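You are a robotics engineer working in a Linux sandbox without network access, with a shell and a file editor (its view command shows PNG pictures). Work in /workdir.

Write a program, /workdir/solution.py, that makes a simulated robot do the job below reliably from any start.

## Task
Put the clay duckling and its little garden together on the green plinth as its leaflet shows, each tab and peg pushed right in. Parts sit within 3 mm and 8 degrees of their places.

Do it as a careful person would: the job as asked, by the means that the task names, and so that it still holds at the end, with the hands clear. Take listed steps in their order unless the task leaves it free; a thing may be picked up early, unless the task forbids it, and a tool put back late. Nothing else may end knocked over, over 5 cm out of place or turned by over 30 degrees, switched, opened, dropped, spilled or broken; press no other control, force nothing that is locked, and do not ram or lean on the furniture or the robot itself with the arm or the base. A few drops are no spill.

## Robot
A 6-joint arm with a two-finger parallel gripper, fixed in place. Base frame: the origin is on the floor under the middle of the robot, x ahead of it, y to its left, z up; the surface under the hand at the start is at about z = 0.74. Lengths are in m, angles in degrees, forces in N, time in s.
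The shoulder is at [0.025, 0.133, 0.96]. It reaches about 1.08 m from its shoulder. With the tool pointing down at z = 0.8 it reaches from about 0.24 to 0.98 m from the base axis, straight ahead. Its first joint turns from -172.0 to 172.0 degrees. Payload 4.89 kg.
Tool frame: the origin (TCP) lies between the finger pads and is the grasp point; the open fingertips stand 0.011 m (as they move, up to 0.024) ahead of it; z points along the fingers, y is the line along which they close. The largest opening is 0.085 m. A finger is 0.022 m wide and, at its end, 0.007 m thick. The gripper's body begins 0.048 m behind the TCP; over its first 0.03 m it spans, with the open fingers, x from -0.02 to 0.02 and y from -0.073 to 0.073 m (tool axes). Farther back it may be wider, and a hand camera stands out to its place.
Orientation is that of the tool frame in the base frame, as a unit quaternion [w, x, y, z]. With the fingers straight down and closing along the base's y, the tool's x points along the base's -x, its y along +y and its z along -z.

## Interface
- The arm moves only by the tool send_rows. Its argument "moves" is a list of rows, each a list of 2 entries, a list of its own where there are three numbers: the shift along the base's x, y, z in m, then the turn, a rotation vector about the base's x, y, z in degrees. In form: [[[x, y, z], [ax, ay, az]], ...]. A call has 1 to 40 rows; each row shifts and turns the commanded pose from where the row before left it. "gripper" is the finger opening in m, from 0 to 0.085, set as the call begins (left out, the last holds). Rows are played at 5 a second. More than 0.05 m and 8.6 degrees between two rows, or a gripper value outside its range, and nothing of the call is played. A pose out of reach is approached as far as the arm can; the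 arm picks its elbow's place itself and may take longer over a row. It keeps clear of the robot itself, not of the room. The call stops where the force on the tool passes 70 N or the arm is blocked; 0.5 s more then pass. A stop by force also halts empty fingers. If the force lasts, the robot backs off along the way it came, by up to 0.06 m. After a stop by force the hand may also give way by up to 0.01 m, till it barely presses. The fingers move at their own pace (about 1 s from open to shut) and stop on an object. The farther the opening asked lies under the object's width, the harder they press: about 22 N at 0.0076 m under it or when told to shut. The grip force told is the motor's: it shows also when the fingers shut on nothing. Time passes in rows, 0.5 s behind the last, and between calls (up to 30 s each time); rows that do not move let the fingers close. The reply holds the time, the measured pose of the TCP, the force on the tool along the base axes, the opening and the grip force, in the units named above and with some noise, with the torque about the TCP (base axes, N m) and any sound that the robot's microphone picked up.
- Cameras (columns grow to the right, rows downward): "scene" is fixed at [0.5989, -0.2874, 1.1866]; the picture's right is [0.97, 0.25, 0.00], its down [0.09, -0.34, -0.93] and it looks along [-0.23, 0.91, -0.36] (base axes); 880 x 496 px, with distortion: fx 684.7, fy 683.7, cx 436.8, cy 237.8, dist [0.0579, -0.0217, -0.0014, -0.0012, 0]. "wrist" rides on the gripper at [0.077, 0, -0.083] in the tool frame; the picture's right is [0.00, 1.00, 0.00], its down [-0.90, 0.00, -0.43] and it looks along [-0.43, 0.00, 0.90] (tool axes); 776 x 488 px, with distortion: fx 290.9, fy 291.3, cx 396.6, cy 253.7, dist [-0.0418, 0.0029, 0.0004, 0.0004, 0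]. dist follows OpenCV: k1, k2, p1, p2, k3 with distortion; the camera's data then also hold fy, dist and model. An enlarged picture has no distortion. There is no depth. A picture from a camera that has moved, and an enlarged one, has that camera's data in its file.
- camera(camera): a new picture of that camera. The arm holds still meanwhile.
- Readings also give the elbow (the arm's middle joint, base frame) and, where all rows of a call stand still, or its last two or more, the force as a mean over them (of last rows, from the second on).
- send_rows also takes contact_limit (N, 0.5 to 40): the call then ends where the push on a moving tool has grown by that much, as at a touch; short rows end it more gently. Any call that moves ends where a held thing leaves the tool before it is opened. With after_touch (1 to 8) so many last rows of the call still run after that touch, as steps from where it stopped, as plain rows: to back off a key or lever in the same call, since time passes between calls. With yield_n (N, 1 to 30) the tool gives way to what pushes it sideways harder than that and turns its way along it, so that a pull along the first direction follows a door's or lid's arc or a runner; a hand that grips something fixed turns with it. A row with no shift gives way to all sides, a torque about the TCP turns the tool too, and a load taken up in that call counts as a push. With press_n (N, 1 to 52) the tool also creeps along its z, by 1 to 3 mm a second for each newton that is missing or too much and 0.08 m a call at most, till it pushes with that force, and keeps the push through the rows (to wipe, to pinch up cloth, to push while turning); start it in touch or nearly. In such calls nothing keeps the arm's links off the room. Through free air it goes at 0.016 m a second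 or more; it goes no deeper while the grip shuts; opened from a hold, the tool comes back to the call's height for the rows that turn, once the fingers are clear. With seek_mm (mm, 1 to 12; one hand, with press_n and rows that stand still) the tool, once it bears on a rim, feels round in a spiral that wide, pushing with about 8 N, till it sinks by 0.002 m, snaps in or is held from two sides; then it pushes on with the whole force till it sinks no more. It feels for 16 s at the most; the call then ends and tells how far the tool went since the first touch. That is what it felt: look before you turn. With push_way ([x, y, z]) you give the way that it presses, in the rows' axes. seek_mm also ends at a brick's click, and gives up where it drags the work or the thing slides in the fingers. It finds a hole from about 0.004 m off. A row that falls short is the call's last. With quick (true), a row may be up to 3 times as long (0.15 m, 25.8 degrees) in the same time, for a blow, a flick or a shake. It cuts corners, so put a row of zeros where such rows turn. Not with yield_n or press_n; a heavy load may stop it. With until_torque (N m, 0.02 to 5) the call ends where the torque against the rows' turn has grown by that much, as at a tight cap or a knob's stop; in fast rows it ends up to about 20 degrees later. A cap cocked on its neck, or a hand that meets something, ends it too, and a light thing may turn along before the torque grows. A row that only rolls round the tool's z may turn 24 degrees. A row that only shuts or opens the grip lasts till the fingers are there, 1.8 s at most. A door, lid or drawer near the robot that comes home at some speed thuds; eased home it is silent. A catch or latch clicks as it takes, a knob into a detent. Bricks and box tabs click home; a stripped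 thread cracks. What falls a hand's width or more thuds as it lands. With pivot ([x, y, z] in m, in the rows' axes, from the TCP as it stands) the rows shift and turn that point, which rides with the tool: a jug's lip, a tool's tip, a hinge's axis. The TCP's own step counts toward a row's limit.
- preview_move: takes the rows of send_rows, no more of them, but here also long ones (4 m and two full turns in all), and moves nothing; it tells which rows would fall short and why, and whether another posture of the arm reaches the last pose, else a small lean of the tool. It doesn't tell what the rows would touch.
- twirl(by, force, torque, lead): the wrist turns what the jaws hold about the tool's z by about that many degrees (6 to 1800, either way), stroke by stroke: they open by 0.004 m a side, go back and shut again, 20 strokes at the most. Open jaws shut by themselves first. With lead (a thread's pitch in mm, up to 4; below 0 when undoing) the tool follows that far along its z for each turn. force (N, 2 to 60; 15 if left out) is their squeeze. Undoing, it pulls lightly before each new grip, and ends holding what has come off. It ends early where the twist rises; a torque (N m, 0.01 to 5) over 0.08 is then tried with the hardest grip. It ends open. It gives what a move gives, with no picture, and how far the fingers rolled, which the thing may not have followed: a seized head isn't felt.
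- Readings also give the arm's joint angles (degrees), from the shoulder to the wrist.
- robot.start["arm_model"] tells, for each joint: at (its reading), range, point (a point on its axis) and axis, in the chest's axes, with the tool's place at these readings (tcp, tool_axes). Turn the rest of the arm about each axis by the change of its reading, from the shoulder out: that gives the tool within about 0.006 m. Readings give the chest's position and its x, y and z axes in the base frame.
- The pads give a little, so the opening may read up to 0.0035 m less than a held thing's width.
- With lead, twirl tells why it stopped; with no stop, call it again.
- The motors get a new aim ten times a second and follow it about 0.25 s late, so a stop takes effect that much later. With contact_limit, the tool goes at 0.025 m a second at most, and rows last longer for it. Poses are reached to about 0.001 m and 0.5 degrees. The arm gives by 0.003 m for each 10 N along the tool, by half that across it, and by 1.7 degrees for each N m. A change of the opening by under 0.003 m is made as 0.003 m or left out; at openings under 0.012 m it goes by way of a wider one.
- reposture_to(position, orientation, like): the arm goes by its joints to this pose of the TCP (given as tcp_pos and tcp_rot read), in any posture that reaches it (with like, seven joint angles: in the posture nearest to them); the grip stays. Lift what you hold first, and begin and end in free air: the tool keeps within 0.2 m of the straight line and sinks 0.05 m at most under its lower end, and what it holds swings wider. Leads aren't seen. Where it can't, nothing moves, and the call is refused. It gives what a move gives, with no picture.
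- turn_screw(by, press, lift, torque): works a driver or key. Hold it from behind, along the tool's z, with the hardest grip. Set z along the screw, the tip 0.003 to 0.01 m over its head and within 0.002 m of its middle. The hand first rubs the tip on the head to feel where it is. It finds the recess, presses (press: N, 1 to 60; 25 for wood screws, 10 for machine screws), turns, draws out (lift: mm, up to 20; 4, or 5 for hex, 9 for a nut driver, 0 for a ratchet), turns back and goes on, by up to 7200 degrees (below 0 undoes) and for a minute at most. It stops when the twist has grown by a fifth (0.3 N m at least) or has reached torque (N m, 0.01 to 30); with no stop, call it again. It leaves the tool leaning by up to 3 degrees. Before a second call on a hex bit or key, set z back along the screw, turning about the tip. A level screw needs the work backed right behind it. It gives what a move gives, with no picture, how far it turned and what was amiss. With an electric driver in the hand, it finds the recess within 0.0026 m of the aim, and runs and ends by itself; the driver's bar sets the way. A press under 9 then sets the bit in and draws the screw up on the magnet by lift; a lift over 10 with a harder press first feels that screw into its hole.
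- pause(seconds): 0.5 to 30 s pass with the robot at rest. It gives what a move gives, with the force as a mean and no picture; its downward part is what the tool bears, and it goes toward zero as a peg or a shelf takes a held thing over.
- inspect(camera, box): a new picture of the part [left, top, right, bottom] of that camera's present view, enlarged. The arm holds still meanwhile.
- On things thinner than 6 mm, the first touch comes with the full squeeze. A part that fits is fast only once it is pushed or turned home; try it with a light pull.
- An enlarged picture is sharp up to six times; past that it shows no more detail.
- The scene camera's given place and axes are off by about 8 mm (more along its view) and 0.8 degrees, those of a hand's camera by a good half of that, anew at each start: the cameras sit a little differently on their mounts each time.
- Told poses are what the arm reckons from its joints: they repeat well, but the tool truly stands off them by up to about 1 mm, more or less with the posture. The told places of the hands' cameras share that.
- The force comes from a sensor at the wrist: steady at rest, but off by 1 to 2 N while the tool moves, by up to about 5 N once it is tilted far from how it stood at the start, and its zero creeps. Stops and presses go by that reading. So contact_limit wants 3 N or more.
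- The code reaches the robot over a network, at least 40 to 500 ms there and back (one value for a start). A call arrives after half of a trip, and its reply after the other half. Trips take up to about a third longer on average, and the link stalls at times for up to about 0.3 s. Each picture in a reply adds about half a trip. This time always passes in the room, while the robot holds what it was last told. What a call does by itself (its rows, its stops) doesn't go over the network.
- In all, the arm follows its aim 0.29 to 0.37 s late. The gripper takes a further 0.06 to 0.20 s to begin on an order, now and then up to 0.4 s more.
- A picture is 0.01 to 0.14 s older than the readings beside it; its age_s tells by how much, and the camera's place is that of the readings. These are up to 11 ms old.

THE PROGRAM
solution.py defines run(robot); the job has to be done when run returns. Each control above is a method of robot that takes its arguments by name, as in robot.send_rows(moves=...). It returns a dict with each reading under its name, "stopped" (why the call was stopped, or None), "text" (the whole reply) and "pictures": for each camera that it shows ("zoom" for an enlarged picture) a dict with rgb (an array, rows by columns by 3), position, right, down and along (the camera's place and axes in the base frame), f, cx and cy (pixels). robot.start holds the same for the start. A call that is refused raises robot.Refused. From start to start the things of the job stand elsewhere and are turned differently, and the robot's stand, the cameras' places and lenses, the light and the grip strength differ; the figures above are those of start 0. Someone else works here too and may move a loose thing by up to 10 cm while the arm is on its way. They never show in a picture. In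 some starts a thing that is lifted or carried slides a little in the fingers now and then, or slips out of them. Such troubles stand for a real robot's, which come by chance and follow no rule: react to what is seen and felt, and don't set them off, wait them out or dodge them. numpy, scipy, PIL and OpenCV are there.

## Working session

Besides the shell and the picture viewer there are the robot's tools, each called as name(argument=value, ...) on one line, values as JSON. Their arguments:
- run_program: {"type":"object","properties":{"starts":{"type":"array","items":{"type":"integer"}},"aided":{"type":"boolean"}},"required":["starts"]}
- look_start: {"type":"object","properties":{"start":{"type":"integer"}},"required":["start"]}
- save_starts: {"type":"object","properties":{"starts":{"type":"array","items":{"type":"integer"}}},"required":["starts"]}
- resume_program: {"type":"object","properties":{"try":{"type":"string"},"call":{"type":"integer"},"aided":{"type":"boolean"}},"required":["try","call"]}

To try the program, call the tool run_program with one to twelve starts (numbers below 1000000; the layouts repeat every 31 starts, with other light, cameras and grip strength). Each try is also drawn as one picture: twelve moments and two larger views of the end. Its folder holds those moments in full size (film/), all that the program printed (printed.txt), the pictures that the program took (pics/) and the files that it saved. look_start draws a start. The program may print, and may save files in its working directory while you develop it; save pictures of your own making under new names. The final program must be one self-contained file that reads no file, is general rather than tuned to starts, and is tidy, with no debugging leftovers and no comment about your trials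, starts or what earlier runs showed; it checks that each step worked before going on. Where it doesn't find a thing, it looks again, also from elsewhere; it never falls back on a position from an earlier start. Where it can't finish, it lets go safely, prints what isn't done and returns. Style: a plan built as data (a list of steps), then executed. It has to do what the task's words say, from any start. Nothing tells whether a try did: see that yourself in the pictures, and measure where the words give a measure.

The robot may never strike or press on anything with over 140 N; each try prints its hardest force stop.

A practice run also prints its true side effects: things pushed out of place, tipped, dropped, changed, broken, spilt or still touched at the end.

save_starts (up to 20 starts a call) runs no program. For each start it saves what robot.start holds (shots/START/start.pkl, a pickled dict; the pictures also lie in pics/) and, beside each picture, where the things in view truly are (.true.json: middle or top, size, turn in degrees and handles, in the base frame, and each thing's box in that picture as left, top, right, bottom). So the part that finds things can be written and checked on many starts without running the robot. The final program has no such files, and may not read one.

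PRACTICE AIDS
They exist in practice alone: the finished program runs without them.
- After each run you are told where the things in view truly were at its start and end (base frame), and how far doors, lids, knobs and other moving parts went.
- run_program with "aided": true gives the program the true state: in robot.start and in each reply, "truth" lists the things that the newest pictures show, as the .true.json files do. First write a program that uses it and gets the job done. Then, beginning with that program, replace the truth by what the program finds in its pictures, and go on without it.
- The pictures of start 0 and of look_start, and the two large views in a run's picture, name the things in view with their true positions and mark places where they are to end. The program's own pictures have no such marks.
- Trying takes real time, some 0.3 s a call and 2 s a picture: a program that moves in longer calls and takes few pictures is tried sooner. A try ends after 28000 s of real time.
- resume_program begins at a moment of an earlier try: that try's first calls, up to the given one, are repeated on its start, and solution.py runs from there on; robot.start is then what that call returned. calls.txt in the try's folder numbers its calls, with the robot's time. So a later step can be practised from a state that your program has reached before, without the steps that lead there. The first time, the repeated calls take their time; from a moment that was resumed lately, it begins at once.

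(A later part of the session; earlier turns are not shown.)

```bash
cd /workdir && cat src/a_head.py src/b0_paint.py src/b_shape.py src/c_kit.py
```

```text
"""Builds the clay duckling and its garden on the green plinth, in the order of the leaflet.

Every part is known by its shape.  Shapes are fitted to the edges in the pictures, on the table
and again in the hand; grips and arm paths are chosen against a model of all that stands around;
each part is then felt into its hole, pushed home and checked by sight.

Poses are 4 x 4 matrices in the base frame (m).  The kit's measures are written in mm.
"""
import copy
import itertools
from collections import namedtuple
from functools import cache, cached_property

import cv2
import numpy as np
from scipy.spatial import ConvexHull
from scipy.spatial.distance import cdist
from scipy.spatial.transform import Rotation

MM = 1e-3
X, Y, Z = np.eye(3)


# ---------------------------------------------------------------- geometry

def unit(v):
    v = np.asarray(v, float)
    return v / np.maximum(np.linalg.norm(v, axis=-1, keepdims=True), 1e-12)


def pose(rotation=None, at=(0, 0, 0)):
    T = np.eye(4)
    if rotation is not None:
        T[:3, :3] = rotation
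    T[:3, 3] = at
    return T


def shift(v):
    return pose(None, v)


def turn(axis, degrees, about=(0, 0, 0)):
    R = Rotation.from_rotvec(unit(axis) * np.radians(degrees)).as_matrix()
    return pose(R, np.asarray(about) - R @ about)


def inv(T):
    return np.linalg.inv(T)


def frames(y, z, at):
    """A stack of poses with these z axes and origins, and y axes as near to the given ones as can be."""
    x = unit(np.cross(y, z))
    T = np.tile(np.eye(4), (*x.shape[:-1], 1, 1))
    T[..., :3, 0], T[..., :3, 1], T[..., :3, 2], T[..., :3, 3] = x, np.cross(unit(z), x), unit(z), at
    return T


def apply(T, points):
    """The points as moved by a pose, or by each of a stack of poses."""
    return points @ T[..., :3, :3].swapaxes(-1, -2) + (T[:3, 3] if T.ndim == 2 else T[:, None, :3, 3])


def rotvec(R):
    return Rotation.from_matrix(R[:3, :3]).as_rotvec()


def nudge(x):
    """The pose for six small numbers: a shift and a rotation vector."""
    return pose(Rotation.from_rotvec(x[3:]).as_matrix(), x[:3])


def angle(a, b):
    return np.degrees(np.arccos(np.clip(unit(a) @ unit(b), -1, 1)))


def turn_between(A, B):
    return np.degrees(np.linalg.norm(rotvec(A[:3, :3].T @ B[:3, :3])))


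def heading(degrees):
    a = np.radians(degrees)
    return np.stack([np.cos(a), np.sin(a), 0 * a], -1)


def bearing(v):
    return np.degrees(np.arctan2(v[1], v[0]))


def align(a, b):
    """The least rotation that takes direction a to direction b."""
    axis = np.cross(unit(a), unit(b))
    if np.linalg.norm(axis) < 1e-9:
        axis = np.cross(a, X if abs(unit(a)[0]) < 0.9 else Y)
    return turn(axis, angle(a, b))


def ball_points(n):
    k = np.arange(n) + 0.5
    z, a = 1 - 2 * k / n, np.pi * (1 + 5 ** 0.5) * k
    return np.c_[np.sqrt(1 - z * z) * np.cos(a), np.sqrt(1 - z * z) * np.sin(a), z]


# ---------------------------------------------------------------- colours

# (red - green, blue - green) as shares of the sum of the three, and how far they stray
PAINTS = {
    'white': ((0.041, -0.043), 0.028), 'wood': ((0.106, -0.117), 0.040), 'green': ((-0.080, -0.210), 0.045),
    'orange': ((0.345, -0.222), 0.065), 'red': ((0.500, -0.022), 0.085), 'yellow': ((0.156, -0.370), 0.070),
    'blue': ((-0.126, 0.142), 0.055), 'pink': ((0.228, 0.030), 0.055), 'mint': ((-0.078, -0.047), 0.035),
    'purple': ((0.148, 0.190), 0.075), 'leaf': ((-0.210, -0.295), 0.090), 'belly': ((0.090, -0.240), 0.050),
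    'cream': ((0.062, -0.080), 0.035), 'mat': ((-0.205, -0.015), 0.055), 'block': ((0.148, -0.125), 0.040),
    'dark': ((0, 0), 10.0),
}
PAINT_NAMES = list(PAINTS)
PAINT_HUE = np.array([hue for hue, _ in PAINTS.values()])
PAINT_SPREAD = np.array([spread for _, spread in PAINTS.values()])
OUTLINE, CREASE, MARK = 0, 1, 2


def hue_of(rgb):
    total = rgb.sum(-1, keepdims=True) + 6
    return (rgb[..., [0, 2]] - rgb[..., 1:2]) / total


def likeness(hue, paint):
    """How much the hues look like the paints (given by number), from 0 to 1."""
    off = ((hue - PAINT_HUE[paint]) ** 2).sum(-1) / PAINT_SPREAD[paint] ** 2
    return 1 / (1 + off * off / 4)


def painted(hue, paint):
    """Where the hues look like that paint, and more so than like any ground that they may lie on."""
    off = {p: np.linalg.norm(hue - np.float32(PAINTS[p][0]), axis=-1) for p in {paint, 'wood', 'block', 'mat', 'green'}}
    return (off[paint] < 1.5 * PAINTS[paint][1]) & (off[paint] <= np.min(list(off.values()), axis=0))


# ---------------------------------------------------------------- shapes

def lathe(profile, n=24):
    """Corners of a turned piece from its (radius, height) pairs."""
    a = np.arange(n) * 2 * np.pi / n
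    return np.vstack([np.c_[r * np.cos(a), r * np.sin(a), np.full(n, z)] for r, z in profile])


def blob(centre, radii, n=160):
    return ball_points(n) * radii + centre


def prism(*levels):
    """Corners of a piece with a rectangular section from its (width, thickness, height) levels."""
    return np.array([[sx * w / 2, sy * t / 2, z] for w, t, z in levels
                     for sx, sy in ((1, 1), (-1, 1), (-1, -1), (1, -1))], float)


def circle(x, y, z, radius, n=16):
    return lathe([(radius, z)], n) + [x, y, 0]


def slot(width, thickness, n=4):
    corners = prism((width, thickness, 0))
    return np.vstack([np.linspace(a, b, n, endpoint=False) for a, b in zip(corners, np.roll(corners, -1, 0))])


def on_ball(outline, frame, centre, radius):
    """An outline, carried along the frame's z onto a ball: its points and their normals."""
    p, d = apply(frame, outline) - centre, frame[:3, 2]
    along = p @ d
    p = p + np.outer(np.sqrt(radius ** 2 - (p * p).sum(1) + along ** 2) - along, d)
    return p + centre, unit(p)


class Shape:
    """Convex pieces (paint, corners) and marks on them (paint, outline, normals), given in mm."""

    def __init__(self, pieces, marks=()):
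        self.corners, self.planes, self.balls, self.paints, self.skin, rows = [], [], [], [], [], []
        count = 0
        for paint, corners in pieces:
            corners = np.asarray(corners, float) * MM
            hull = ConvexHull(corners)
            normals = hull.equations[:, :3]
            faceted = len(corners) <= 12
            for k in range(3):
                a, b = hull.simplices[:, (k + 1) % 3], hull.simplices[:, (k + 2) % 3]
                other = hull.neighbors[:, k]
                keep = (other > np.arange(len(other))) & ((normals * normals[other]).sum(1) < 0.99999)
                n1, n2 = normals[keep], normals[other[keep]]
                rows.append(np.c_[a[keep] + count, b[keep] + count, n1, n2, unit(n1 + n2),
                                  np.tile([PAINT_NAMES.index(paint), CREASE if faceted else OUTLINE], (keep.sum(), 1))])
            middle = (corners.min(0) + corners.max(0)) / 2
            self.corners.append(corners)
            self.planes.append(np.unique(hull.equations.round(7), axis=0))
            self.balls.append(np.r_[middle, np.linalg.norm(corners - middle, axis=1).max()])
            self.paints.append(paint)
            self.skin.append((corners[hull.simplices], normals))
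            count += len(corners)
        self.points = np.vstack(self.corners)
        self.marks = [(paint, np.asarray(line) * MM, np.broadcast_to(normals, np.shape(line)))
                      for paint, line, normals in marks]
        for paint, line, normals in self.marks:
            a = np.arange(len(line))
            b = np.roll(a, -1)
            out = np.cross(line[b] - line[a], normals)
            out *= np.sign((out * (line - line.mean(0))).sum())
            rows.append(np.c_[a + count, b + count, normals, normals, unit(out),
                              np.tile([PAINT_NAMES.index(paint), MARK], (len(a), 1))])
            count += len(line)
        self.vertices = np.vstack([self.points] + [line for _, line, _ in self.marks])
        edges = np.vstack(rows)
        self.ends, self.paint, self.kind = edges[:, :2].astype(int), edges[:, 11].astype(int), edges[:, 12]
        self.left, self.right, self.out = edges[:, 2:5], edges[:, 5:8], edges[:, 8:11]
        self.low, self.high = self.points.min(0), self.points.max(0)
        self.middle = (self.low + self.high) / 2
        self.radius = np.linalg.norm(self.points - self.middle, axis=1).max()

    def depth(self, points):
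        """About how far the points lie outside the shape (negative inside)."""
        return np.min([(points @ p[:, :3].T + p[:, 3]).max(1) for p in self.planes], axis=0)

    def speckle(self, count):
        """Points spread over the surface, with their normals, paints and shares of the area."""
        triangles, normals = (np.concatenate([s[k] for s in self.skin]) for k in range(2))
        paints = np.concatenate([np.full(len(s[1]), PAINT_NAMES.index(p)) for s, p in zip(self.skin, self.paints)])
        areas = np.linalg.norm(np.cross(*(triangles[:, k] - triangles[:, 0] for k in (1, 2))), axis=1) / 2
        rng = np.random.default_rng(0)
        k = rng.choice(len(areas), 12 * count, p=areas / areas.sum())
        points = (triangles[k] * rng.dirichlet([1, 1, 1], len(k))[:, :, None]).sum(1)
        outside = self.depth(points) > -0.05 * MM
        points, k = points[outside], k[outside]
        chosen, gap = [0], np.full(len(points), np.inf)
        while len(chosen) < count:
            gap = np.minimum(gap, np.linalg.norm(points - points[chosen[-1]], axis=1))
            chosen.append(gap.argmax())
        k = k[chosen]
        return points[chosen], normals[k], paints[k], np.full(count, areas.sum() * outside.mean() / count)

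    def beads(self, skin):
        """Balls (centre, radius) that together enclose the points on its surface, and little more."""
        inside = np.stack(np.meshgrid(*[np.linspace(a, b, 21) for a, b in zip(self.low, self.high)]), -1).reshape(-1, 3)
        inside = np.vstack([inside] + [np.linspace(c[0], c.mean(0), 2) for c in self.corners] + [skin])
        reach = 0.9 * MM - 1.03 * self.depth(inside)
        apart = np.linalg.norm(inside[reach > 0, None] - skin, axis=2)
        covers, left, beads = apart < reach[reach > 0, None], np.ones(len(skin), bool), []
        while left.mean() > 0.005:
            k = (covers & left).sum(1).argmax()
            beads.append([*inside[reach > 0][k], apart[k, covers[k]].max()])
            left &= ~covers[k]
        return np.array(beads)

    def hides(self, eye, points):
        """Which of the points lie in or behind the shape, seen from the eye (all in its frame)."""
        rays = points - eye
        length = np.linalg.norm(rays, axis=1)
        rays = rays / length[:, None]
        hidden = np.zeros(len(points), bool)
        for planes, ball in zip(self.planes, self.balls):
            along = rays @ (ball[:3] - eye)
            miss = ((ball[:3] - eye) ** 2).sum() - along ** 2
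            near = np.flatnonzero((miss < ball[3] ** 2) & (along - ball[3] < length) & ~hidden)
            if len(near):
                slope = rays[near] @ planes[:, :3].T
                t = -(planes[:, :3] @ eye + planes[:, 3] + 0.03 * MM) / np.where(abs(slope) < 1e-9, 1e-9, slope)
                enter = np.where(slope < -1e-9, t, 0).max(1)
                leave = np.where(slope < -1e-9, np.inf, t).min(1)
                hidden[near] = (enter < leave) & (enter < length[near] - 0.6 * MM)
        return hidden


# ---------------------------------------------------------------- the kit

def tab(length):
    return 'wood', prism((5.4, 1.7, 0), (9.1, 4.1, 3), (9.1, 4.1, length))


def peg(length):
    return 'wood', lathe([(1.3, 0), (2.55, 3), (2.55, length)], 12)


def rounded(width, depth, radius, z):
    quarter = np.radians(np.linspace(0, 90, 7))
    return np.vstack([np.c_[sx * (width / 2 - radius) + radius * np.cos(quarter + k * np.pi / 2),
                            sy * (depth / 2 - radius) + radius * np.sin(quarter + k * np.pi / 2), np.full(7, z)]
                      for k, (sx, sy) in enumerate(((1, 1), (-1, 1), (-1, -1), (1, -1)))])


def facing(azimuth, elevation, origin):
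    """A frame whose z looks that way and whose x is level."""
    return shift(origin) @ turn(Z, azimuth + 90) @ turn(X, 90 - elevation)


def post_hole(top):
    return [('dark', slot(10.6, 6.6) + [0, 0, top], Z), ('dark', slot(10.6, 6.6), -Z)]


class Part:
    """A part of the kit.  Its z points out of its hole, its x along the width of its tab.

    It is gripped by the pieces of its main paint, unless other points are given.  It fits its place in so many
    turns about z; rests are the ways up in which it lies still.
    """

    def __init__(self, name, paint, pieces, marks=(), grip=None, turns=1, rests=()):
        self.name, self.paint, self.shape = name, paint, Shape(pieces, marks)
        self.grip = MM * (np.vstack([points for own, points in pieces if own == paint]) if grip is None else grip)
        self.rests = unit(np.reshape(rests, (-1, 3)))
        self.turns = np.array([turn(Z, 360 * k / turns) for k in range(turns)])
        self.round = turns > 2

    @cached_property
    def beads(self):
        return self.shape.beads(self.shape.speckle(300)[0])

    @cached_property
    def spots(self):
        """Points on its surface and on its marks, with their normals, paints and areas."""
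        spots = self.shape.speckle(300)
        for paint, line, normals in self.shape.marks:
            points = (line[::len(line) // 4] + line.mean(0)) / 2
            more = points, np.tile(unit(normals.mean(0)), (4, 1)), [PAINT_NAMES.index(paint)] * 4, [50 * MM ** 2] * 4
            spots = [np.concatenate(pair) for pair in zip(spots, more)]
        return spots

    def at_rest(self, T):
        return any(angle(S[:3, :3] @ up, T[2, :3]) < 12 for up in self.rests for S in self.turns)

    def turn_between(self, A, B):
        return angle(A[:3, 2], B[:3, 2]) if self.round else min(turn_between(A, B @ S) for S in self.turns)


class Thing:
    """A part somewhere in the room, with how well it matched the pictures and whether it was seen from near."""

    def __init__(self, part, T):
        self.part, self.pose, self.near = part, T, False
        self.score, self.evidence, self.doubt = 0, 0, None

    @property
    def middle(self):
        return apply(self.pose, self.part.shape.middle)

    def hides(self, eye, points):
        rays = points - eye
        share = np.clip(rays @ (self.middle - eye) / (rays * rays).sum(1), 0, 1)
        hidden = np.linalg.norm(eye + share[:, None] * rays - self.middle, axis=1) < self.part.shape.radius
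        if hidden.any():
            back = inv(self.pose)
            hidden[hidden] = self.part.shape.hides(apply(back, eye), apply(back, points[hidden]))
        return hidden


FOOT_HOLES = [shift([side * 17, -26, 22]) @ turn(Z, side * 16) for side in (-1, 1)]
PEG_HOLES = {'toadstool': (-56, -30, 22), 'egg': (56, -30, 22), 'tulip': (58, 42, 22)}
BODY_HOLES = [facing(90, 38.8, (0, 0, 19.7)), facing(0, 34.2, (0, 0, 19.6)), facing(180, 34.2, (0, 0, 19.6))]
BEAK_HOLE = facing(-90, 0, (0, 0, 17.4))
POST_TOP = 123

PLINTH = Part('plinth', 'green', [
    ('green', np.vstack([rounded(154, 116, 16, z) for z in (0, 22)])),
    ('wood', prism((10, 6, 22), (10, 6, POST_TOP - 4), (6, 2.5, POST_TOP)) + [0, 10, 0])],
    [('dark', circle(*at, 2.9), Z) for at in PEG_HOLES.values()]
    + [('dark', apply(hole, slot(9.7, 4.7)), Z) for hole in FOOT_HOLES] + [('green', rounded(154, 116, 16, 22), Z)])
FOOT = Part('foot', 'orange', [
    tab(15), ('orange', np.vstack([blob([0, 4, 16.9], [6.8, 6.9, 6.4], 100), blob([0, -3.5, 17.3], [8, 6.9, 6.8], 100)])),
    ('orange', blob([0, -6.9, 16.7], [11.4, 7.7, 6], 100)), ('orange', blob([0, -10.6, 17.2], [5.8, 4.6, 4.6], 80)),
    *[('orange', blob([x, -7.7, 16.6], [5.3, 5.5, 5.2], 80)) for x in (-6.4, 6.4)]],
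    rests=[(0, 0.7, 0.71), (-0.24, 0.72, 0.65), (-0.14, 0.26, -0.96)])
TULIP = Part('tulip', 'purple', [
    peg(13), ('leaf', lathe([(6.1, 11.8), (6.5, 13.7), (3.2, 17.6)])), ('leaf', lathe([(2.9, 13), (2.9, 41)], 12)),
    ('purple', lathe([(3.1, 38.7), (8.1, 42.4), (9.3, 47.7), (9.2, 54.2), (6.7, 59.2)]))],
    turns=24, rests=[(0, 1, 0.07)])
EGG = Part('egg', 'mint', [
    peg(13), ('mint', lathe([(5.4, 11.9), (9.6, 16), (11, 23.6), (9.2, 32.1), (5, 38.2), (2.1, 40)]))],
    turns=24, rests=[(0, 0.97, -0.24), Z])
TOADSTOOL = Part('toadstool', 'red', [
    peg(13), ('cream', lathe([(6.2, 11.8), (7.1, 15), (5.9, 32)])),
    ('red', lathe([(12.3, 31.2), (13.6, 34.5), (10.6, 41.2), (7, 43.8), (2, 45)]))],
    turns=24, rests=[(0, 0.92, 0.39), Z])
BODY = Part('body', 'white', [
    ('white', lathe([(16.5, 0), (20.5, 3.7), (23.1, 7.4), (25.5, 12.4), (26.7, 18.4), (26.7, 23.9), (26, 29.4),
                     (24.1, 35), (21.4, 39.6), (18.3, 42.8), (15.7, 44.9), (13.6, 46)], 40))],
    post_hole(46) + [('dark', *on_ball(slot(9.6, 4.5), hole, (0, 0, 23), 26.8)) for hole in BODY_HOLES]
    + [('belly', *on_ball(circle(0, 0, 0, 9.7), facing(-90, -6, (0, 0, 23)), (0, 0, 23), 26.9))],
    rests=[Z])
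TAIL = Part('tail', 'white', [
    tab(18), ('white', lathe([(2.6, 14.9), (5.8, 17.3), (7.2, 20.4), (7.5, 24.5), (6.5, 28.5), (3.3, 36.5), (1.3, 38.9)]))],
    turns=2, rests=[(0, 0.97, 0.25)])
WING = Part('wing', 'white', [
    tab(18), ('white', blob([0, 0, 28.1], [11.5, 6.5, 13.6])), ('white', blob([0, 0, 40.1], [3.6, 3.7, 6], 60)),
    *[('white', blob([x, 0, 37], [3.1, 3.6, 6], 60)) for x in (-7.9, 7.9)]],
    turns=2, rests=[(0.3, 0.95, 0.12), (0.1, 0.97, -0.2)])
COLLAR = Part('collar', 'blue', [
    ('blue', lathe([(18.3, 0), (19, 1), (19, 6.3), (16.6, 8.6)], 32)), ('blue', blob([0, -21.1, 3.5], [3.5, 3, 3.6], 60)),
    *[('blue', blob([x, -20, 3.5], [7.7, 3.9, 5], 60)) for x in (-6.3, 6.3)]],
    post_hole(8.6), rests=[Z])
HEAD = Part('head', 'white', [
    ('white', lathe([(13.2, 0), (16.5, 2.9), (18.8, 5.8), (20.8, 9.7), (21.6, 14.4), (21.7, 18.7), (21.2, 23.1),
                     (19.4, 27.4), (16.8, 31), (14.1, 33.5), (10.5, 36)], 40) * [1, 0.955, 1])],
    post_hole(36) + [('dark', *on_ball(slot(9.6, 4.8), BEAK_HOLE, (0, 0, 18), 21))]
    + [('dark', *on_ball(circle(0, 0, 0, 2.2, 8), facing(a, 23.7, (0, 0, 18)), (0, 0, 18), 21.1)) for a in (-119.5, -60.5)],
    rests=[Z])
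BEAK = Part('beak', 'yellow', [
    tab(15), ('yellow', lathe([(4.3, 14), (8, 15.5), (9.5, 18.7), (9, 23.8), (7.6, 27.5), (5.2, 29.5), (1.8, 30.9)])
              * [1, 0.63, 1])],
    turns=2, rests=[(0.06, 0.97, 0.22)])
HAT = Part('hat', 'red', [
    ('red', lathe([(21, 0), (22, 1.9), (21.2, 3.9)], 32)), ('yellow', lathe([(15, 3), (15, 8.3)], 32)),
    ('red', lathe([(14.5, 3), (14, 19.1), (13.3, 20.4), (9, 23)], 32))],
    [('dark', circle(0, 0, 23, 2.8), Z)], grip=lathe([(14.3, 13)]), turns=24, rests=[Z])
BOBBLE = Part('bobble', 'pink', [peg(9), ('pink', blob([0, 0, 15.5], [8.6, 8.6, 8.5], 240))],
              turns=24, rests=[(0, 0.89, 0.46), Z])
LOOSE_PARTS = [FOOT, TULIP, EGG, TOADSTOOL, BODY, TAIL, WING, COLLAR, HEAD, BEAK, HAT, BOBBLE]


def board(name, paint, width, depth, height):
    top = slot(width, depth, 1) + [0, 0, height]
    return Part(name, paint, [(paint, prism((width, depth, 0), (width, depth, height)))], [(paint, top, Z)], turns=2)


TABLE = 0.74
MAT = Part('mat', 'mat', [('mat', prism((640, 300, -0.2), (640, 300, 0)))])
BLOCKS = [board('slotted block', 'block', 180, 116, 20), board('drilled block', 'block', 204, 56, 20)]
LEAFLET = Part('leaflet', 'white', [('white', prism((420, 1, 0), (420, 1, 300)))])
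LEAN = turn(X, -30) @ shift([0, 0, 5 * MM])
# low and high corners in the mat's frame (m): two walls, then the other kit with its leaflet
FURNITURE = np.array([[[-1, -2, -1], [-0.333, 2, 2]], [[-2, 0.36, -1], [2, 1, 2]],
                      [[0.36, -0.145, -1], [1, 0.15, 0.025]], [[0.39, -0.135, -1], [1, 0.15, 0.09]],
                      [[0.57, -0.1, -1], [1, 0.4, 0.3]], [[0.43, 0.16, -1], [1, 0.4, 0.3]]])
WORK_AREA = np.array([[-0.334, -0.42, -1], [0.385, 0.29, 1]])

# A step puts a part on a seat in its host's frame; depth is the way from the first touch to the seat (m).
Step = namedtuple('Step', 'name part host seat depth')


def step(name, part, host, hole, sunk, depth=12):
    """The step for a seat that lies sunk below a hole's mouth (all in mm)."""
    seat = hole @ shift(-sunk * Z)
    return Step(name, part, host, pose(seat[:3, :3], seat[:3, 3] * MM), depth * MM)


def on_post(part, height):
    return step(part.name, part, PLINTH, shift([0, 10, height]), 0, POST_TOP - height)


PLAN = [
    step('left foot', FOOT, PLINTH, FOOT_HOLES[0], 12),
    step('right foot', FOOT, PLINTH, FOOT_HOLES[1], 12),
    *[step(part.name, part, PLINTH, shift(PEG_HOLES[part.name]), 12) for part in (TOADSTOOL, TULIP, EGG)],
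    on_post(BODY, 22),
    step('tail', TAIL, BODY, BODY_HOLES[0] @ shift(28.8 * Z), 12),
    step('right wing', WING, BODY, BODY_HOLES[1] @ shift(28.6 * Z), 12),
    step('left wing', WING, BODY, BODY_HOLES[2] @ shift(28.6 * Z), 12),
    on_post(COLLAR, 68),
    on_post(HEAD, 76.6),
    step('beak', BEAK, HEAD, BEAK_HOLE @ shift(20.6 * Z), 12),
    on_post(HAT, 112.6),
    step('bobble', BOBBLE, HAT, shift(23 * Z), 7, 7),
]
```

```bash
cd /workdir && cat src/d_vision.py src/e_search.py src/f_kin.py
```

```text
# ---------------------------------------------------------------- fitting shapes to pictures

class View:
    """A picture without distortion, with the camera's pose and the things that may block the sight."""

    def __init__(self, picture, mount=np.eye(4), gain=1.0, slack=0.3 * MM):
        axes = np.array([picture['right'], picture['down'], picture['along']]).T
        self.told = pose(Rotation.from_matrix(axes).as_matrix(), picture['position'])
        self.mount, self.pose, self.slack = mount, self.told @ mount, slack
        self.f, self.centre = picture['f'], np.array([picture['cx'], picture['cy']])
        self.rgb = cv2.GaussianBlur(picture['rgb'].astype(np.float32), (0, 0), 0.8) * np.float32(gain)
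        self.size = np.array(self.rgb.shape[1::-1])
        self.hand, self.screens, self.ground = None, [], None

    @cached_property
    def hue(self):
        return hue_of(self.rgb)

    @property
    def eye(self):
        return self.pose[:3, 3]

    def project(self, points):
        p = apply(inv(self.pose), points)
        return p[..., :2] / np.maximum(p[..., 2:], 1e-3) * self.f + self.centre

    def rays(self, pixels):
        flat = (np.asarray(pixels, float) - self.centre) / self.f
        return unit(np.concatenate([flat, np.ones_like(flat[..., :1])], -1)) @ self.pose[:3, :3].T

    def on_level(self, pixels, z):
        rays = self.rays(pixels)
        return self.eye + rays * (z - self.eye[2]) / np.minimum(rays[..., 2:], -1e-3)

    def shows(self, pixels, border=2):
        return ((pixels >= border) & (pixels <= self.size - 1 - border)).all(-1)

    def colours(self, pixels):
        p = pixels.astype(np.float32)
        return cv2.remap(self.rgb, p[..., 0], p[..., 1], cv2.INTER_LINEAR, borderMode=cv2.BORDER_REPLICATE)

    def screened(self, points, but=None):
        hidden = np.zeros(len(points), bool)
        for thing in self.screens:
            if thing is not but:
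                hidden |= thing.hides(self.eye, points)
        return hidden


Contour = namedtuple('Contour', 'edge share points pixels normals paint kind spacing')


def contour(thing, view, count):
    """Evenly spread points on the edges of the thing that the view should show."""
    shape, T = thing.part.shape, thing.pose
    eye = apply(inv(T), view.eye)
    sight = eye - shape.vertices[shape.ends[:, 0]]
    left, right = (sight * shape.left).sum(1), (sight * shape.right).sum(1)
    outline = (left > 0) != (right > 0)
    facing = np.minimum(left, right) > 0.25 * np.linalg.norm(sight, axis=1)
    edge = np.flatnonzero(outline | (facing & (shape.kind != OUTLINE)))
    kind = np.where(outline, OUTLINE, shape.kind)[edge]
    a, b = shape.vertices[shape.ends[edge].T]
    step = view.project(apply(T, b)) - view.project(apply(T, a))
    length = np.minimum(np.linalg.norm(step, axis=1), 900) * np.choose(kind.astype(int), [1, 0.5, 2.5]) + 1e-9
    reach = np.cumsum(length)
    at = (np.arange(count) + 0.5) / count * reach[-1]
    k = np.searchsorted(reach, at)
    share = 1 - (reach[k] - at) / length[k]
    points = a[k] + share[:, None] * (b - a)[k]
    world = apply(T, points)
    pixels = view.project(world)
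    normals = unit(step[k][:, ::-1] * [1, -1])
    outward = view.project(apply(T, points + 0.1 * MM * shape.out[edge[k]])) - pixels
    normals *= np.where((normals * outward).sum(1) < 0, -1, 1)[:, None]
    keep = view.shows(pixels, 4) & ((world - view.eye) @ view.pose[:3, 2] > 0.02)
    keep[keep] = ~(shape.hides(eye, points[keep]) | view.screened(world[keep], thing))
    fields = edge[k], share, points, pixels, normals, shape.paint[edge[k]], kind[k]
    return Contour(*(field[keep] for field in fields), reach[-1] / count)


def seek_edges(view, line, reach):
    """How far along its normal each contour point finds its edge (px), how sure that is, and how much it was due."""
    if not len(line.pixels):
        return np.zeros((3, 0))
    reach = int(np.ceil(max(reach, 2)))
    steps = np.arange(-reach - 4, reach + 5)
    rgb = view.colours(line.pixels[:, None] + steps[None, :, None] * line.normals[:, None])
    hue, light = hue_of(rgb), np.log(rgb.sum(-1) + 30)
    like = likeness(hue, line.paint[:, None])
    inner, outer = like[:, :-6], like[:, 6:]
    rise = (light[:, 4:-2] - light[:, 2:-4])
    change = np.hypot(0.3 * rise, np.linalg.norm(hue[:, 4:-2] - hue[:, 2:-4], axis=-1))
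    hole = (line.paint == PAINT_NAMES.index('dark'))[:, None]
    crease = (line.kind == CREASE)[:, None]
    fitting = np.where(hole, rise > 0, np.where(crease, 0.5 * inner * outer, inner * (1 - 0.6 * outer)))
    slope = np.linalg.norm(rgb[:, 4:-2] - rgb[:, 2:-4], axis=-1)
    peak = (slope[:, 1:-1] >= slope[:, :-2]) & (slope[:, 1:-1] >= slope[:, 2:])
    sure = (fitting * change ** 2 / (change ** 2 + 0.035 ** 2))[:, 1:-1] * peak
    best = (sure * np.exp(-0.7 * (steps[4:-4] / reach) ** 2)).argmax(1)
    rows = np.arange(len(best))
    before, at, after = (slope[rows, best + k] for k in range(3))
    fine = np.clip(0.5 * (after - before) / np.maximum(2 * at - before - after, 1e-6), -0.5, 0.5)
    faint = (line.paint == PAINT_NAMES.index('wood')) * like[:, -3:].mean(1)
    return steps[4:-4][best] + fine, sure[rows, best], np.where(crease[:, 0], 0.3, 1 - 0.75 * faint)


def pixel_size(view, point):
    return np.linalg.norm(view.eye - point) / view.f


def edge_equations(thing, view, reach, count):
    """The thing's contour in the view: its points, the ways across it, the gaps to the edges (m), how sure they are."""
    line = contour(thing, view, count)
    world = apply(thing.pose, line.points)
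    local = apply(inv(view.pose), world)
    pixel = local[:, 2] / view.f
    offset, sure, due = seek_edges(view, line, reach / np.median(pixel) if len(pixel) else 0)
    across = np.c_[line.normals, -(line.normals * local[:, :2]).sum(1) / local[:, 2]] @ view.pose[:3, :3].T
    return world, across, offset * pixel, sure, pixel, due * line.spacing * pixel


FREE, RESTING, UPRIGHT, STILL = (20, 40, 40), (20, 2, 40), (40, 0.1, 20), (0.05, 0.02, 0.02)


def fit(things, leeways, views, reaches, mount=None):
    """Moves the things onto the edges in the views, which are sought within the reaches (mm) in turn.

    A leeway (mm, degrees of tilt, degrees about the vertical) says how far a pose may be off.  Each view may shift by its
    slack; given a leeway for the mount, their common error is corrected too.  A thing's score is the share of
    its edges found, its evidence grows with their length, and doubt is the covariance of its pose.
    """
    views = [copy.copy(view) for view in views] if mount is None else views
    spreads = [[mm * MM] * 3 + list(np.radians([tilt, tilt, spin])) for mm, tilt, spin in [*leeways, mount or STILL]]
    trust = np.r_[np.ravel(spreads), np.repeat([view.slack for view in views], 3)] ** -2.0
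    common, total = 6 * len(things), np.zeros(len(trust))
    for reach in np.array(reaches) * MM:
        found = []
        for (i, thing), (j, view) in itertools.product(enumerate(things), enumerate(views)):
            count = int(110 + 4000 * thing.part.shape.radius)
            world, across, gaps, sure, pixel, due = edge_equations(thing, view, reach, count)
            rows, axes = np.zeros((len(gaps), len(trust))), view.pose[:3, :3]
            rows[:, 6 * i:6 * i + 6] = np.c_[across, np.cross(world - thing.middle, across)]
            rows[:, common:common + 6] = -np.c_[across @ axes, np.cross(world - view.eye, across) @ axes]
            rows[:, common + 6 + 3 * j:][:, :3] = -across
            found.append((rows, gaps, sure, pixel, due, np.full(len(gaps), i), np.full(len(gaps), 25 / count)))
        rows, gaps, sure, pixel, due, owner, share = map(np.concatenate, zip(*found))
        x = np.zeros(len(trust))
        for part in (0.8, 0.5, 0.35):
            spread = np.hypot(part * reach, 0.3 * pixel)
            weight = share * sure / (1 + ((gaps - rows @ x) / spread) ** 2) ** 2 / spread ** 2
            normal = (rows.T * weight) @ rows + np.diag(trust)
            x = np.linalg.solve(normal, (rows.T * weight) @ gaps - trust * total)
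        total += x
        for thing, step in zip(things, x[:common].reshape(-1, 6)):
            thing.pose = shift(thing.middle) @ nudge(step) @ shift(-thing.middle) @ thing.pose
        for view, step in zip(views, x[common + 6:].reshape(-1, 3)):
            view.mount = view.mount @ nudge(x[common:common + 6])
            view.pose = shift(step) @ view.pose @ nudge(x[common:common + 6])
    hits = due * np.minimum(sure / 0.3, 1) / (1 + ((gaps - rows @ x) / spread) ** 2)
    for i, thing in enumerate(things):
        found, sought = hits[owner == i].sum(), due[owner == i].sum()
        thing.score, thing.evidence = found / (sought + 6 * MM), found - 0.3 * sought
        thing.doubt = np.linalg.inv(normal)[6 * i:6 * i + 6, 6 * i:6 * i + 6]


# ---------------------------------------------------------------- finding things

def locate(part, views, middle, span, cell):
    """The pose in which a flat part's top best covers its paint, within a span round a point on the table."""
    steps = np.arange(-span, span, cell)
    grid = np.stack(np.meshgrid(middle[0] + steps, middle[1] + steps, [TABLE]), -1)[:, :, 0]
    size = np.ptp(part.shape.corners[0], axis=0)
    votes, voters = 0, 0.2
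    for view in views:
        pixels = view.project(grid + size[2] * Z)
        seen = view.shows(pixels) & ~view.screened(grid.reshape(-1, 3) + 0.025 * Z).reshape(grid.shape[:2])
        votes, voters = votes + seen * (painted(hue_of(view.colours(pixels)), part.paint) - 0.2), voters + seen
    votes = (votes / voters).astype(np.float32)
    reach = int(np.hypot(*size[:2]) / 2 / cell) + 4
    offsets = np.stack(np.meshgrid(*[np.arange(-reach, reach + 1) * cell] * 2, [0]), -1)[:, :, 0]
    best = []
    for yaw in range(0, 180, 3):
        outside = (abs(apply(turn(Z, -yaw), offsets)) - size / 2)[..., :2].max(-1)
        stencil = np.where(outside < 0, 1, -2.0 * (outside < 3 * cell))
        match = cv2.filter2D(votes, -1, stencil, borderType=cv2.BORDER_CONSTANT)
        best.append((match.max() / (outside < 0).sum(), yaw, match.argmax()))
    score, yaw, k = max(best)
    thing = Thing(part, shift(grid.reshape(-1, 3)[k]) @ turn(Z, yaw))
    thing.score = score / 0.8
    return thing


def blots(view, paint):
    """The middles and areas (px) of the spots of that paint on the open ground of a view."""
    mask = (painted(view.hue, paint) & view.ground).astype(np.uint8)
    pixel = (view.eye[2] - TABLE) / view.f
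    mask = cv2.morphologyEx(mask, cv2.MORPH_OPEN, np.ones((max(2, round(3 * MM / pixel)),) * 2))
    _, _, stats, middles = cv2.connectedComponentsWithStats(mask)
    return [(at, area) for at, area in zip(middles[1:], stats[1:, 4]) if area * pixel ** 2 > 45 * MM ** 2]


class Patch:
    """The square of a view round a point, at a fixed scale, as maps of the paints."""
    SCALE, HALF = 0.4 * MM, 125

    def __init__(self, view, point):
        self.view = view
        self.zoom = pixel_size(view, point) / self.SCALE
        self.origin = view.project(point) - self.HALF / self.zoom
        grid = np.stack(np.meshgrid(*[np.arange(2 * self.HALF + 1.0)] * 2), -1) / self.zoom + self.origin
        rgb = view.colours(grid)
        column, row = np.clip(np.rint(grid), 0, view.size - 1).astype(int).transpose(2, 0, 1)
        self.seen = view.shows(grid) & view.ground[row, column]
        light = rgb.sum(-1) + 10
        around = cv2.morphologyEx(light, cv2.MORPH_CLOSE, np.ones((23, 23), np.uint8))
        self.dark = np.clip((0.78 - light / around) / 0.2, 0, 1)
        self.hue = hue_of(rgb)

    def map(self, paint):
        if paint == 'dark':
            return self.dark
        return np.where(self.seen, likeness(self.hue, PAINT_NAMES.index(paint)), 0.5).astype(np.float32)

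    def place(self, points):
        return (self.view.project(points) - self.origin) * self.zoom

    def blot(self, paint):
        """The middle of the area of that paint that lies nearest to the middle of the patch."""
        mask = cv2.morphologyEx((painted(self.hue, paint) & self.seen).astype(np.uint8), cv2.MORPH_OPEN, np.ones((7, 7)))
        count, labels, stats, middles = cv2.connectedComponentsWithStats(mask)
        good = [k for k in range(1, count) if stats[k, 4] * self.SCALE ** 2 > 30 * MM ** 2]
        if not good:
            return None
        rows, columns = np.nonzero(np.isin(labels, good))
        nearest = np.hypot(rows - self.HALF, columns - self.HALF).argmin()
        return middles[labels[rows[nearest], columns[nearest]]]


def meet(eyes, rays, near):
    """The point nearest to all the rays, drawn slightly toward a first guess."""
    across = [np.eye(3) - np.outer(ray, ray) for ray in rays]
    return np.linalg.solve(sum(across) + 0.002 * np.eye(3), sum(a @ e for a, e in zip(across, eyes)) + 0.002 * near)


@cache
def orientations(part, resting):
    """Rotations that cover the ways in which the part rests on a table, or else all ways in which it may lie."""
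    if resting:
        poses = [turn(Z, a) @ align(up, Z) for up in part.rests for a in range(0, 360, 6)]
    elif part.round:
        poses = [align(Z, axis) for axis in ball_points(400)]
    else:
        poses = [turn(Z, a) @ align(up, Z) for up in ball_points(170) for a in range(0, 360, 18)
                 if len(part.turns) == 1 or up[1] > -0.1]
    return np.array(poses)[:, :3, :3]


def search(part, rotations, patches, near, tries):
    """Poses of the part round a point that explain the colours in the patches, the best first."""
    points, normals, paints, areas = part.spots
    found = [(patch, patch.blot(part.paint)) for patch in patches]
    found = [(patch, blot) for patch, blot in found if blot is not None]
    if not found:
        return []
    centre = meet([p.view.eye for p, _ in found], [p.view.rays(b / p.zoom + p.origin) for p, b in found], near)
    main = paints == PAINT_NAMES.index(part.paint)
    core = points[main].mean(0)
    scores = np.zeros(len(rotations))
    for patch, blot in found:
        sight = unit(patch.view.eye - centre)
        weight = (np.maximum((sight @ rotations) @ normals.T, 0) * areas).astype(np.float32)
        flatten = (patch.place(centre + MM * np.eye(3)) - patch.place(centre)).T / MM
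        pixels = (flatten @ rotations).astype(np.float32) @ (points - core).T.astype(np.float32)
        mass = weight * main
        pixels += (blot - np.einsum('nk,nik->ni', mass, pixels) / mass.sum(1)[:, None])[:, :, None]
        column, row = np.clip(pixels + 0.5, 0, 2 * Patch.HALF).astype(np.int16).swapaxes(0, 1)
        own = patch.map(part.paint)
        for k in np.unique(paints):
            paint = PAINT_NAMES[k]
            value = 2 * patch.map(paint) - 1
            if paint != 'dark' and paint != part.paint:
                value = np.where(own > 0.5, 0, value * (0.4 if paint == 'wood' else 1))
            value = cv2.GaussianBlur(value.astype(np.float32), (0, 0), 2.5)
            mine = paints == k
            scores += (weight[:, mine] * (value[row[:, mine], column[:, mine]] + 0.6 * (paint == 'dark'))).sum(1)
    poses = []
    for k in np.argsort(-scores)[:300]:
        T = pose(rotations[k], centre - rotations[k] @ core)
        if all(part.turn_between(T, other) > 22 for other in poses):
            poses.append(T)
            if len(poses) == tries:
                break
    return poses


def lowest(thing):
    return apply(thing.pose, thing.part.shape.points)[:, 2].min()


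def identify(paint, views, near, tries, guesses=()):
    """The part of that paint, and its pose, that best matches the views round a point."""
    patches = [Patch(view, near) for view in views]
    trials = [(Thing(part, T), leeway) for part in LOOSE_PARTS if part.paint == paint for leeway in (RESTING, FREE)
              for T in search(part, orientations(part, leeway is RESTING), patches, near, tries)]
    trials += [(Thing(old.part, old.pose), RESTING if old.part.at_rest(old.pose) else FREE) for old in guesses]
    for reaches, keep in (((4, 3, 2), 5), ((2, 1.5, 1, 0.8, 0.7), 1)):
        for thing, leeway in trials:
            fit([thing], [leeway], views, reaches)
            sunk = np.clip((TABLE - lowest(thing)) / (6 * MM) - 0.4, 0, 1)
            thing.evidence += abs(thing.evidence) * (0.2 * (leeway is RESTING and thing.part.at_rest(thing.pose)) - sunk)
        trials = sorted(trials, key=lambda trial: -trial[0].evidence)[:keep]
    return trials[0][0] if trials else None


# ---------------------------------------------------------------- the arm's reach

SHOULDER = np.array([0.06, 0, 0.96])
UPPER_ARM, FOREARM, SIDE_STEP, WRIST_STEP, HAND = 0.425, 0.392, 0.134, 0.1, 0.242
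JOINT_RANGE = np.array([[-167, 167], [-92, 109], [10, 158], [-62, 268], [18, 162], [-171, 171]])
LENS = pose(np.array([[0, -0.9025, -0.4308], [1, 0, 0], [0, -0.4308, 0.9025]]), [0.077, 0, -0.083])


def joints_for(T):
    """The six joint angles (degrees) for tool poses, elbow up; not a number where out of reach."""
    R = T[..., :3, :3]
    w = T[..., :3, 3] - HAND * R[..., 2] - SHOULDER
    radius = np.maximum(np.hypot(w[..., 0], w[..., 1]), 0.2)
    pan = np.arctan2(w[..., 1], w[..., 0]) - np.arcsin(SIDE_STEP / radius)
    out = np.stack([np.cos(pan), np.sin(pan), 0 * pan], -1)
    pitch = np.arctan2(-(R[..., 2] * out).sum(-1), -R[..., 2, 2])
    swing = np.arccos(np.clip((R[..., 2] * np.cross(Z, out)).sum(-1), -1, 1))
    step = out * np.cos(pitch)[..., None] - Z * np.sin(pitch)[..., None]
    roll = np.arctan2((R[..., 1] * step).sum(-1), -(R[..., 0] * step).sum(-1))
    w = w - WRIST_STEP * step
    far, high = (w * out).sum(-1), w[..., 2]
    bend = (far ** 2 + high ** 2 - UPPER_ARM ** 2 - FOREARM ** 2) / (2 * UPPER_ARM * FOREARM)
    elbow = np.arccos(np.where(abs(bend) < 1, bend, np.nan))
    lift = np.arctan2(far, high) - np.arctan2(FOREARM * np.sin(elbow), UPPER_ARM + FOREARM * bend)
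    return np.degrees(np.stack([pan, lift, elbow, lift + elbow - pitch, swing, roll], -1))


def spare_range(q):
    """The least distance of any joint from the end of its range (degrees); negative if past it."""
    return np.nan_to_num(np.minimum(q - JOINT_RANGE[:, 0], JOINT_RANGE[:, 1] - q).min(-1), nan=-99)


def posture(q):
    """For rows of joint angles: the tool's poses, and the arm as chains of points from the elbow out."""
    _, lift, elbow, wrist, swing, roll = np.radians(q).T[:, :, None]
    out = heading(q[:, 0])
    side, pitch = np.cross(Z, out), lift + elbow - wrist
    step = out * np.cos(pitch) - Z * np.sin(pitch)
    z = side * np.cos(swing) - np.sin(swing) * (out * np.sin(pitch) + Z * np.cos(pitch))
    x = -step * np.cos(roll) - np.cross(z, step) * np.sin(roll)
    chain = np.cumsum(np.stack([SHOULDER + UPPER_ARM * (out * np.sin(lift) + Z * np.cos(lift)),
                                FOREARM * (out * np.sin(lift + elbow) + Z * np.cos(lift + elbow)),
                                SIDE_STEP * side, WRIST_STEP * step], 1), axis=1)
    return frames(np.cross(z, x), z, chain[:, -1] + HAND * z), chain


def fingertip(opening):
    """How far the fingertips stand ahead of the tool's origin."""
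    return np.sqrt(0.0575 ** 2 - (opening / 2 - 0.0057) ** 2) - 0.033


def hand_boxes(opening, tip):
    """The hand's half on the +y side as boxes (low and high corners) in the tool frame, for each opening."""
    fixed = np.array([[[-11, 0, -38], [11, 7, 0]], [[-8, 0, -40], [8, 12.5, -8]], [[-16, 0, -62], [16, 26, -37]],
                      [[-21, -3, -70], [21, 36, -50]], [[-22, 0, -95], [22, 52, -62]], [[-22, 0, -70], [22, 22, -46]],
                      [[-61, 0, -128], [-32, 21, -78]], [[-22, 0, -105], [22, 67, -72]]]) * MM
    sideways, ahead = np.array([[1, 1, 1, 1, 0.55, 0, 0, 0.2], [1, 1, 1, 1, 0, 0, 0, 0]])[:, :, None, None]
    boxes = fixed + np.multiply.outer(opening / 2, sideways * Y) + np.multiply.outer(tip, ahead * Z)
    boxes[..., 4:, 0, 1] = 0
    return boxes


def corners(boxes):
    """The corners of the boxes and of their mirror images on the -y side."""
    ends = np.array(list(itertools.product((0, 1), repeat=3)))
    points = boxes[..., ends, [0, 1, 2]]
    return np.concatenate([points, points * [1, -1, 1]], axis=-3)


# (x, y, z, radius) in the tool frame: the camera and its bracket, then the wrist
HAND_BALLS = np.array([[83, 0, -96, 27], [52, 0, -112, 15], [0, 0, -118, 47], [0, 0, -145, 48], [0, 0, -180, 54],
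                       [0, 0, -212, 58]]) * MM


def hand_bottom(T, opening, slack=0.0):
    """The height of the hand's lowest point at each tool pose."""
    points = corners(hand_boxes(opening + slack, fingertip(opening))).reshape(len(T), -1, 3)
    lows = np.c_[np.einsum('nki,ni->nk', points, T[:, 2, :3]), T[:, 2, :3] @ HAND_BALLS[:, :3].T - HAND_BALLS[:, 3]]
    return T[:, 2, 3] + lows.min(1)


# (weights of the chain's four points, radius)
ARM_BALLS = np.array([[1, 0, 0, 0, 0.09], [0.7, 0.3, 0, 0, 0.07], [0.45, 0.55, 0, 0, 0.065], [0.22, 0.78, 0, 0, 0.06],
                      [0, 1.1, -0.1, 0, 0.075], [0, 0.5, 0.5, 0, 0.06], [0, 0, 1, 0, 0.078], [0, 0, 0.5, 0.5, 0.06],
                      [0, 0, 0, 1, 0.078]])
```

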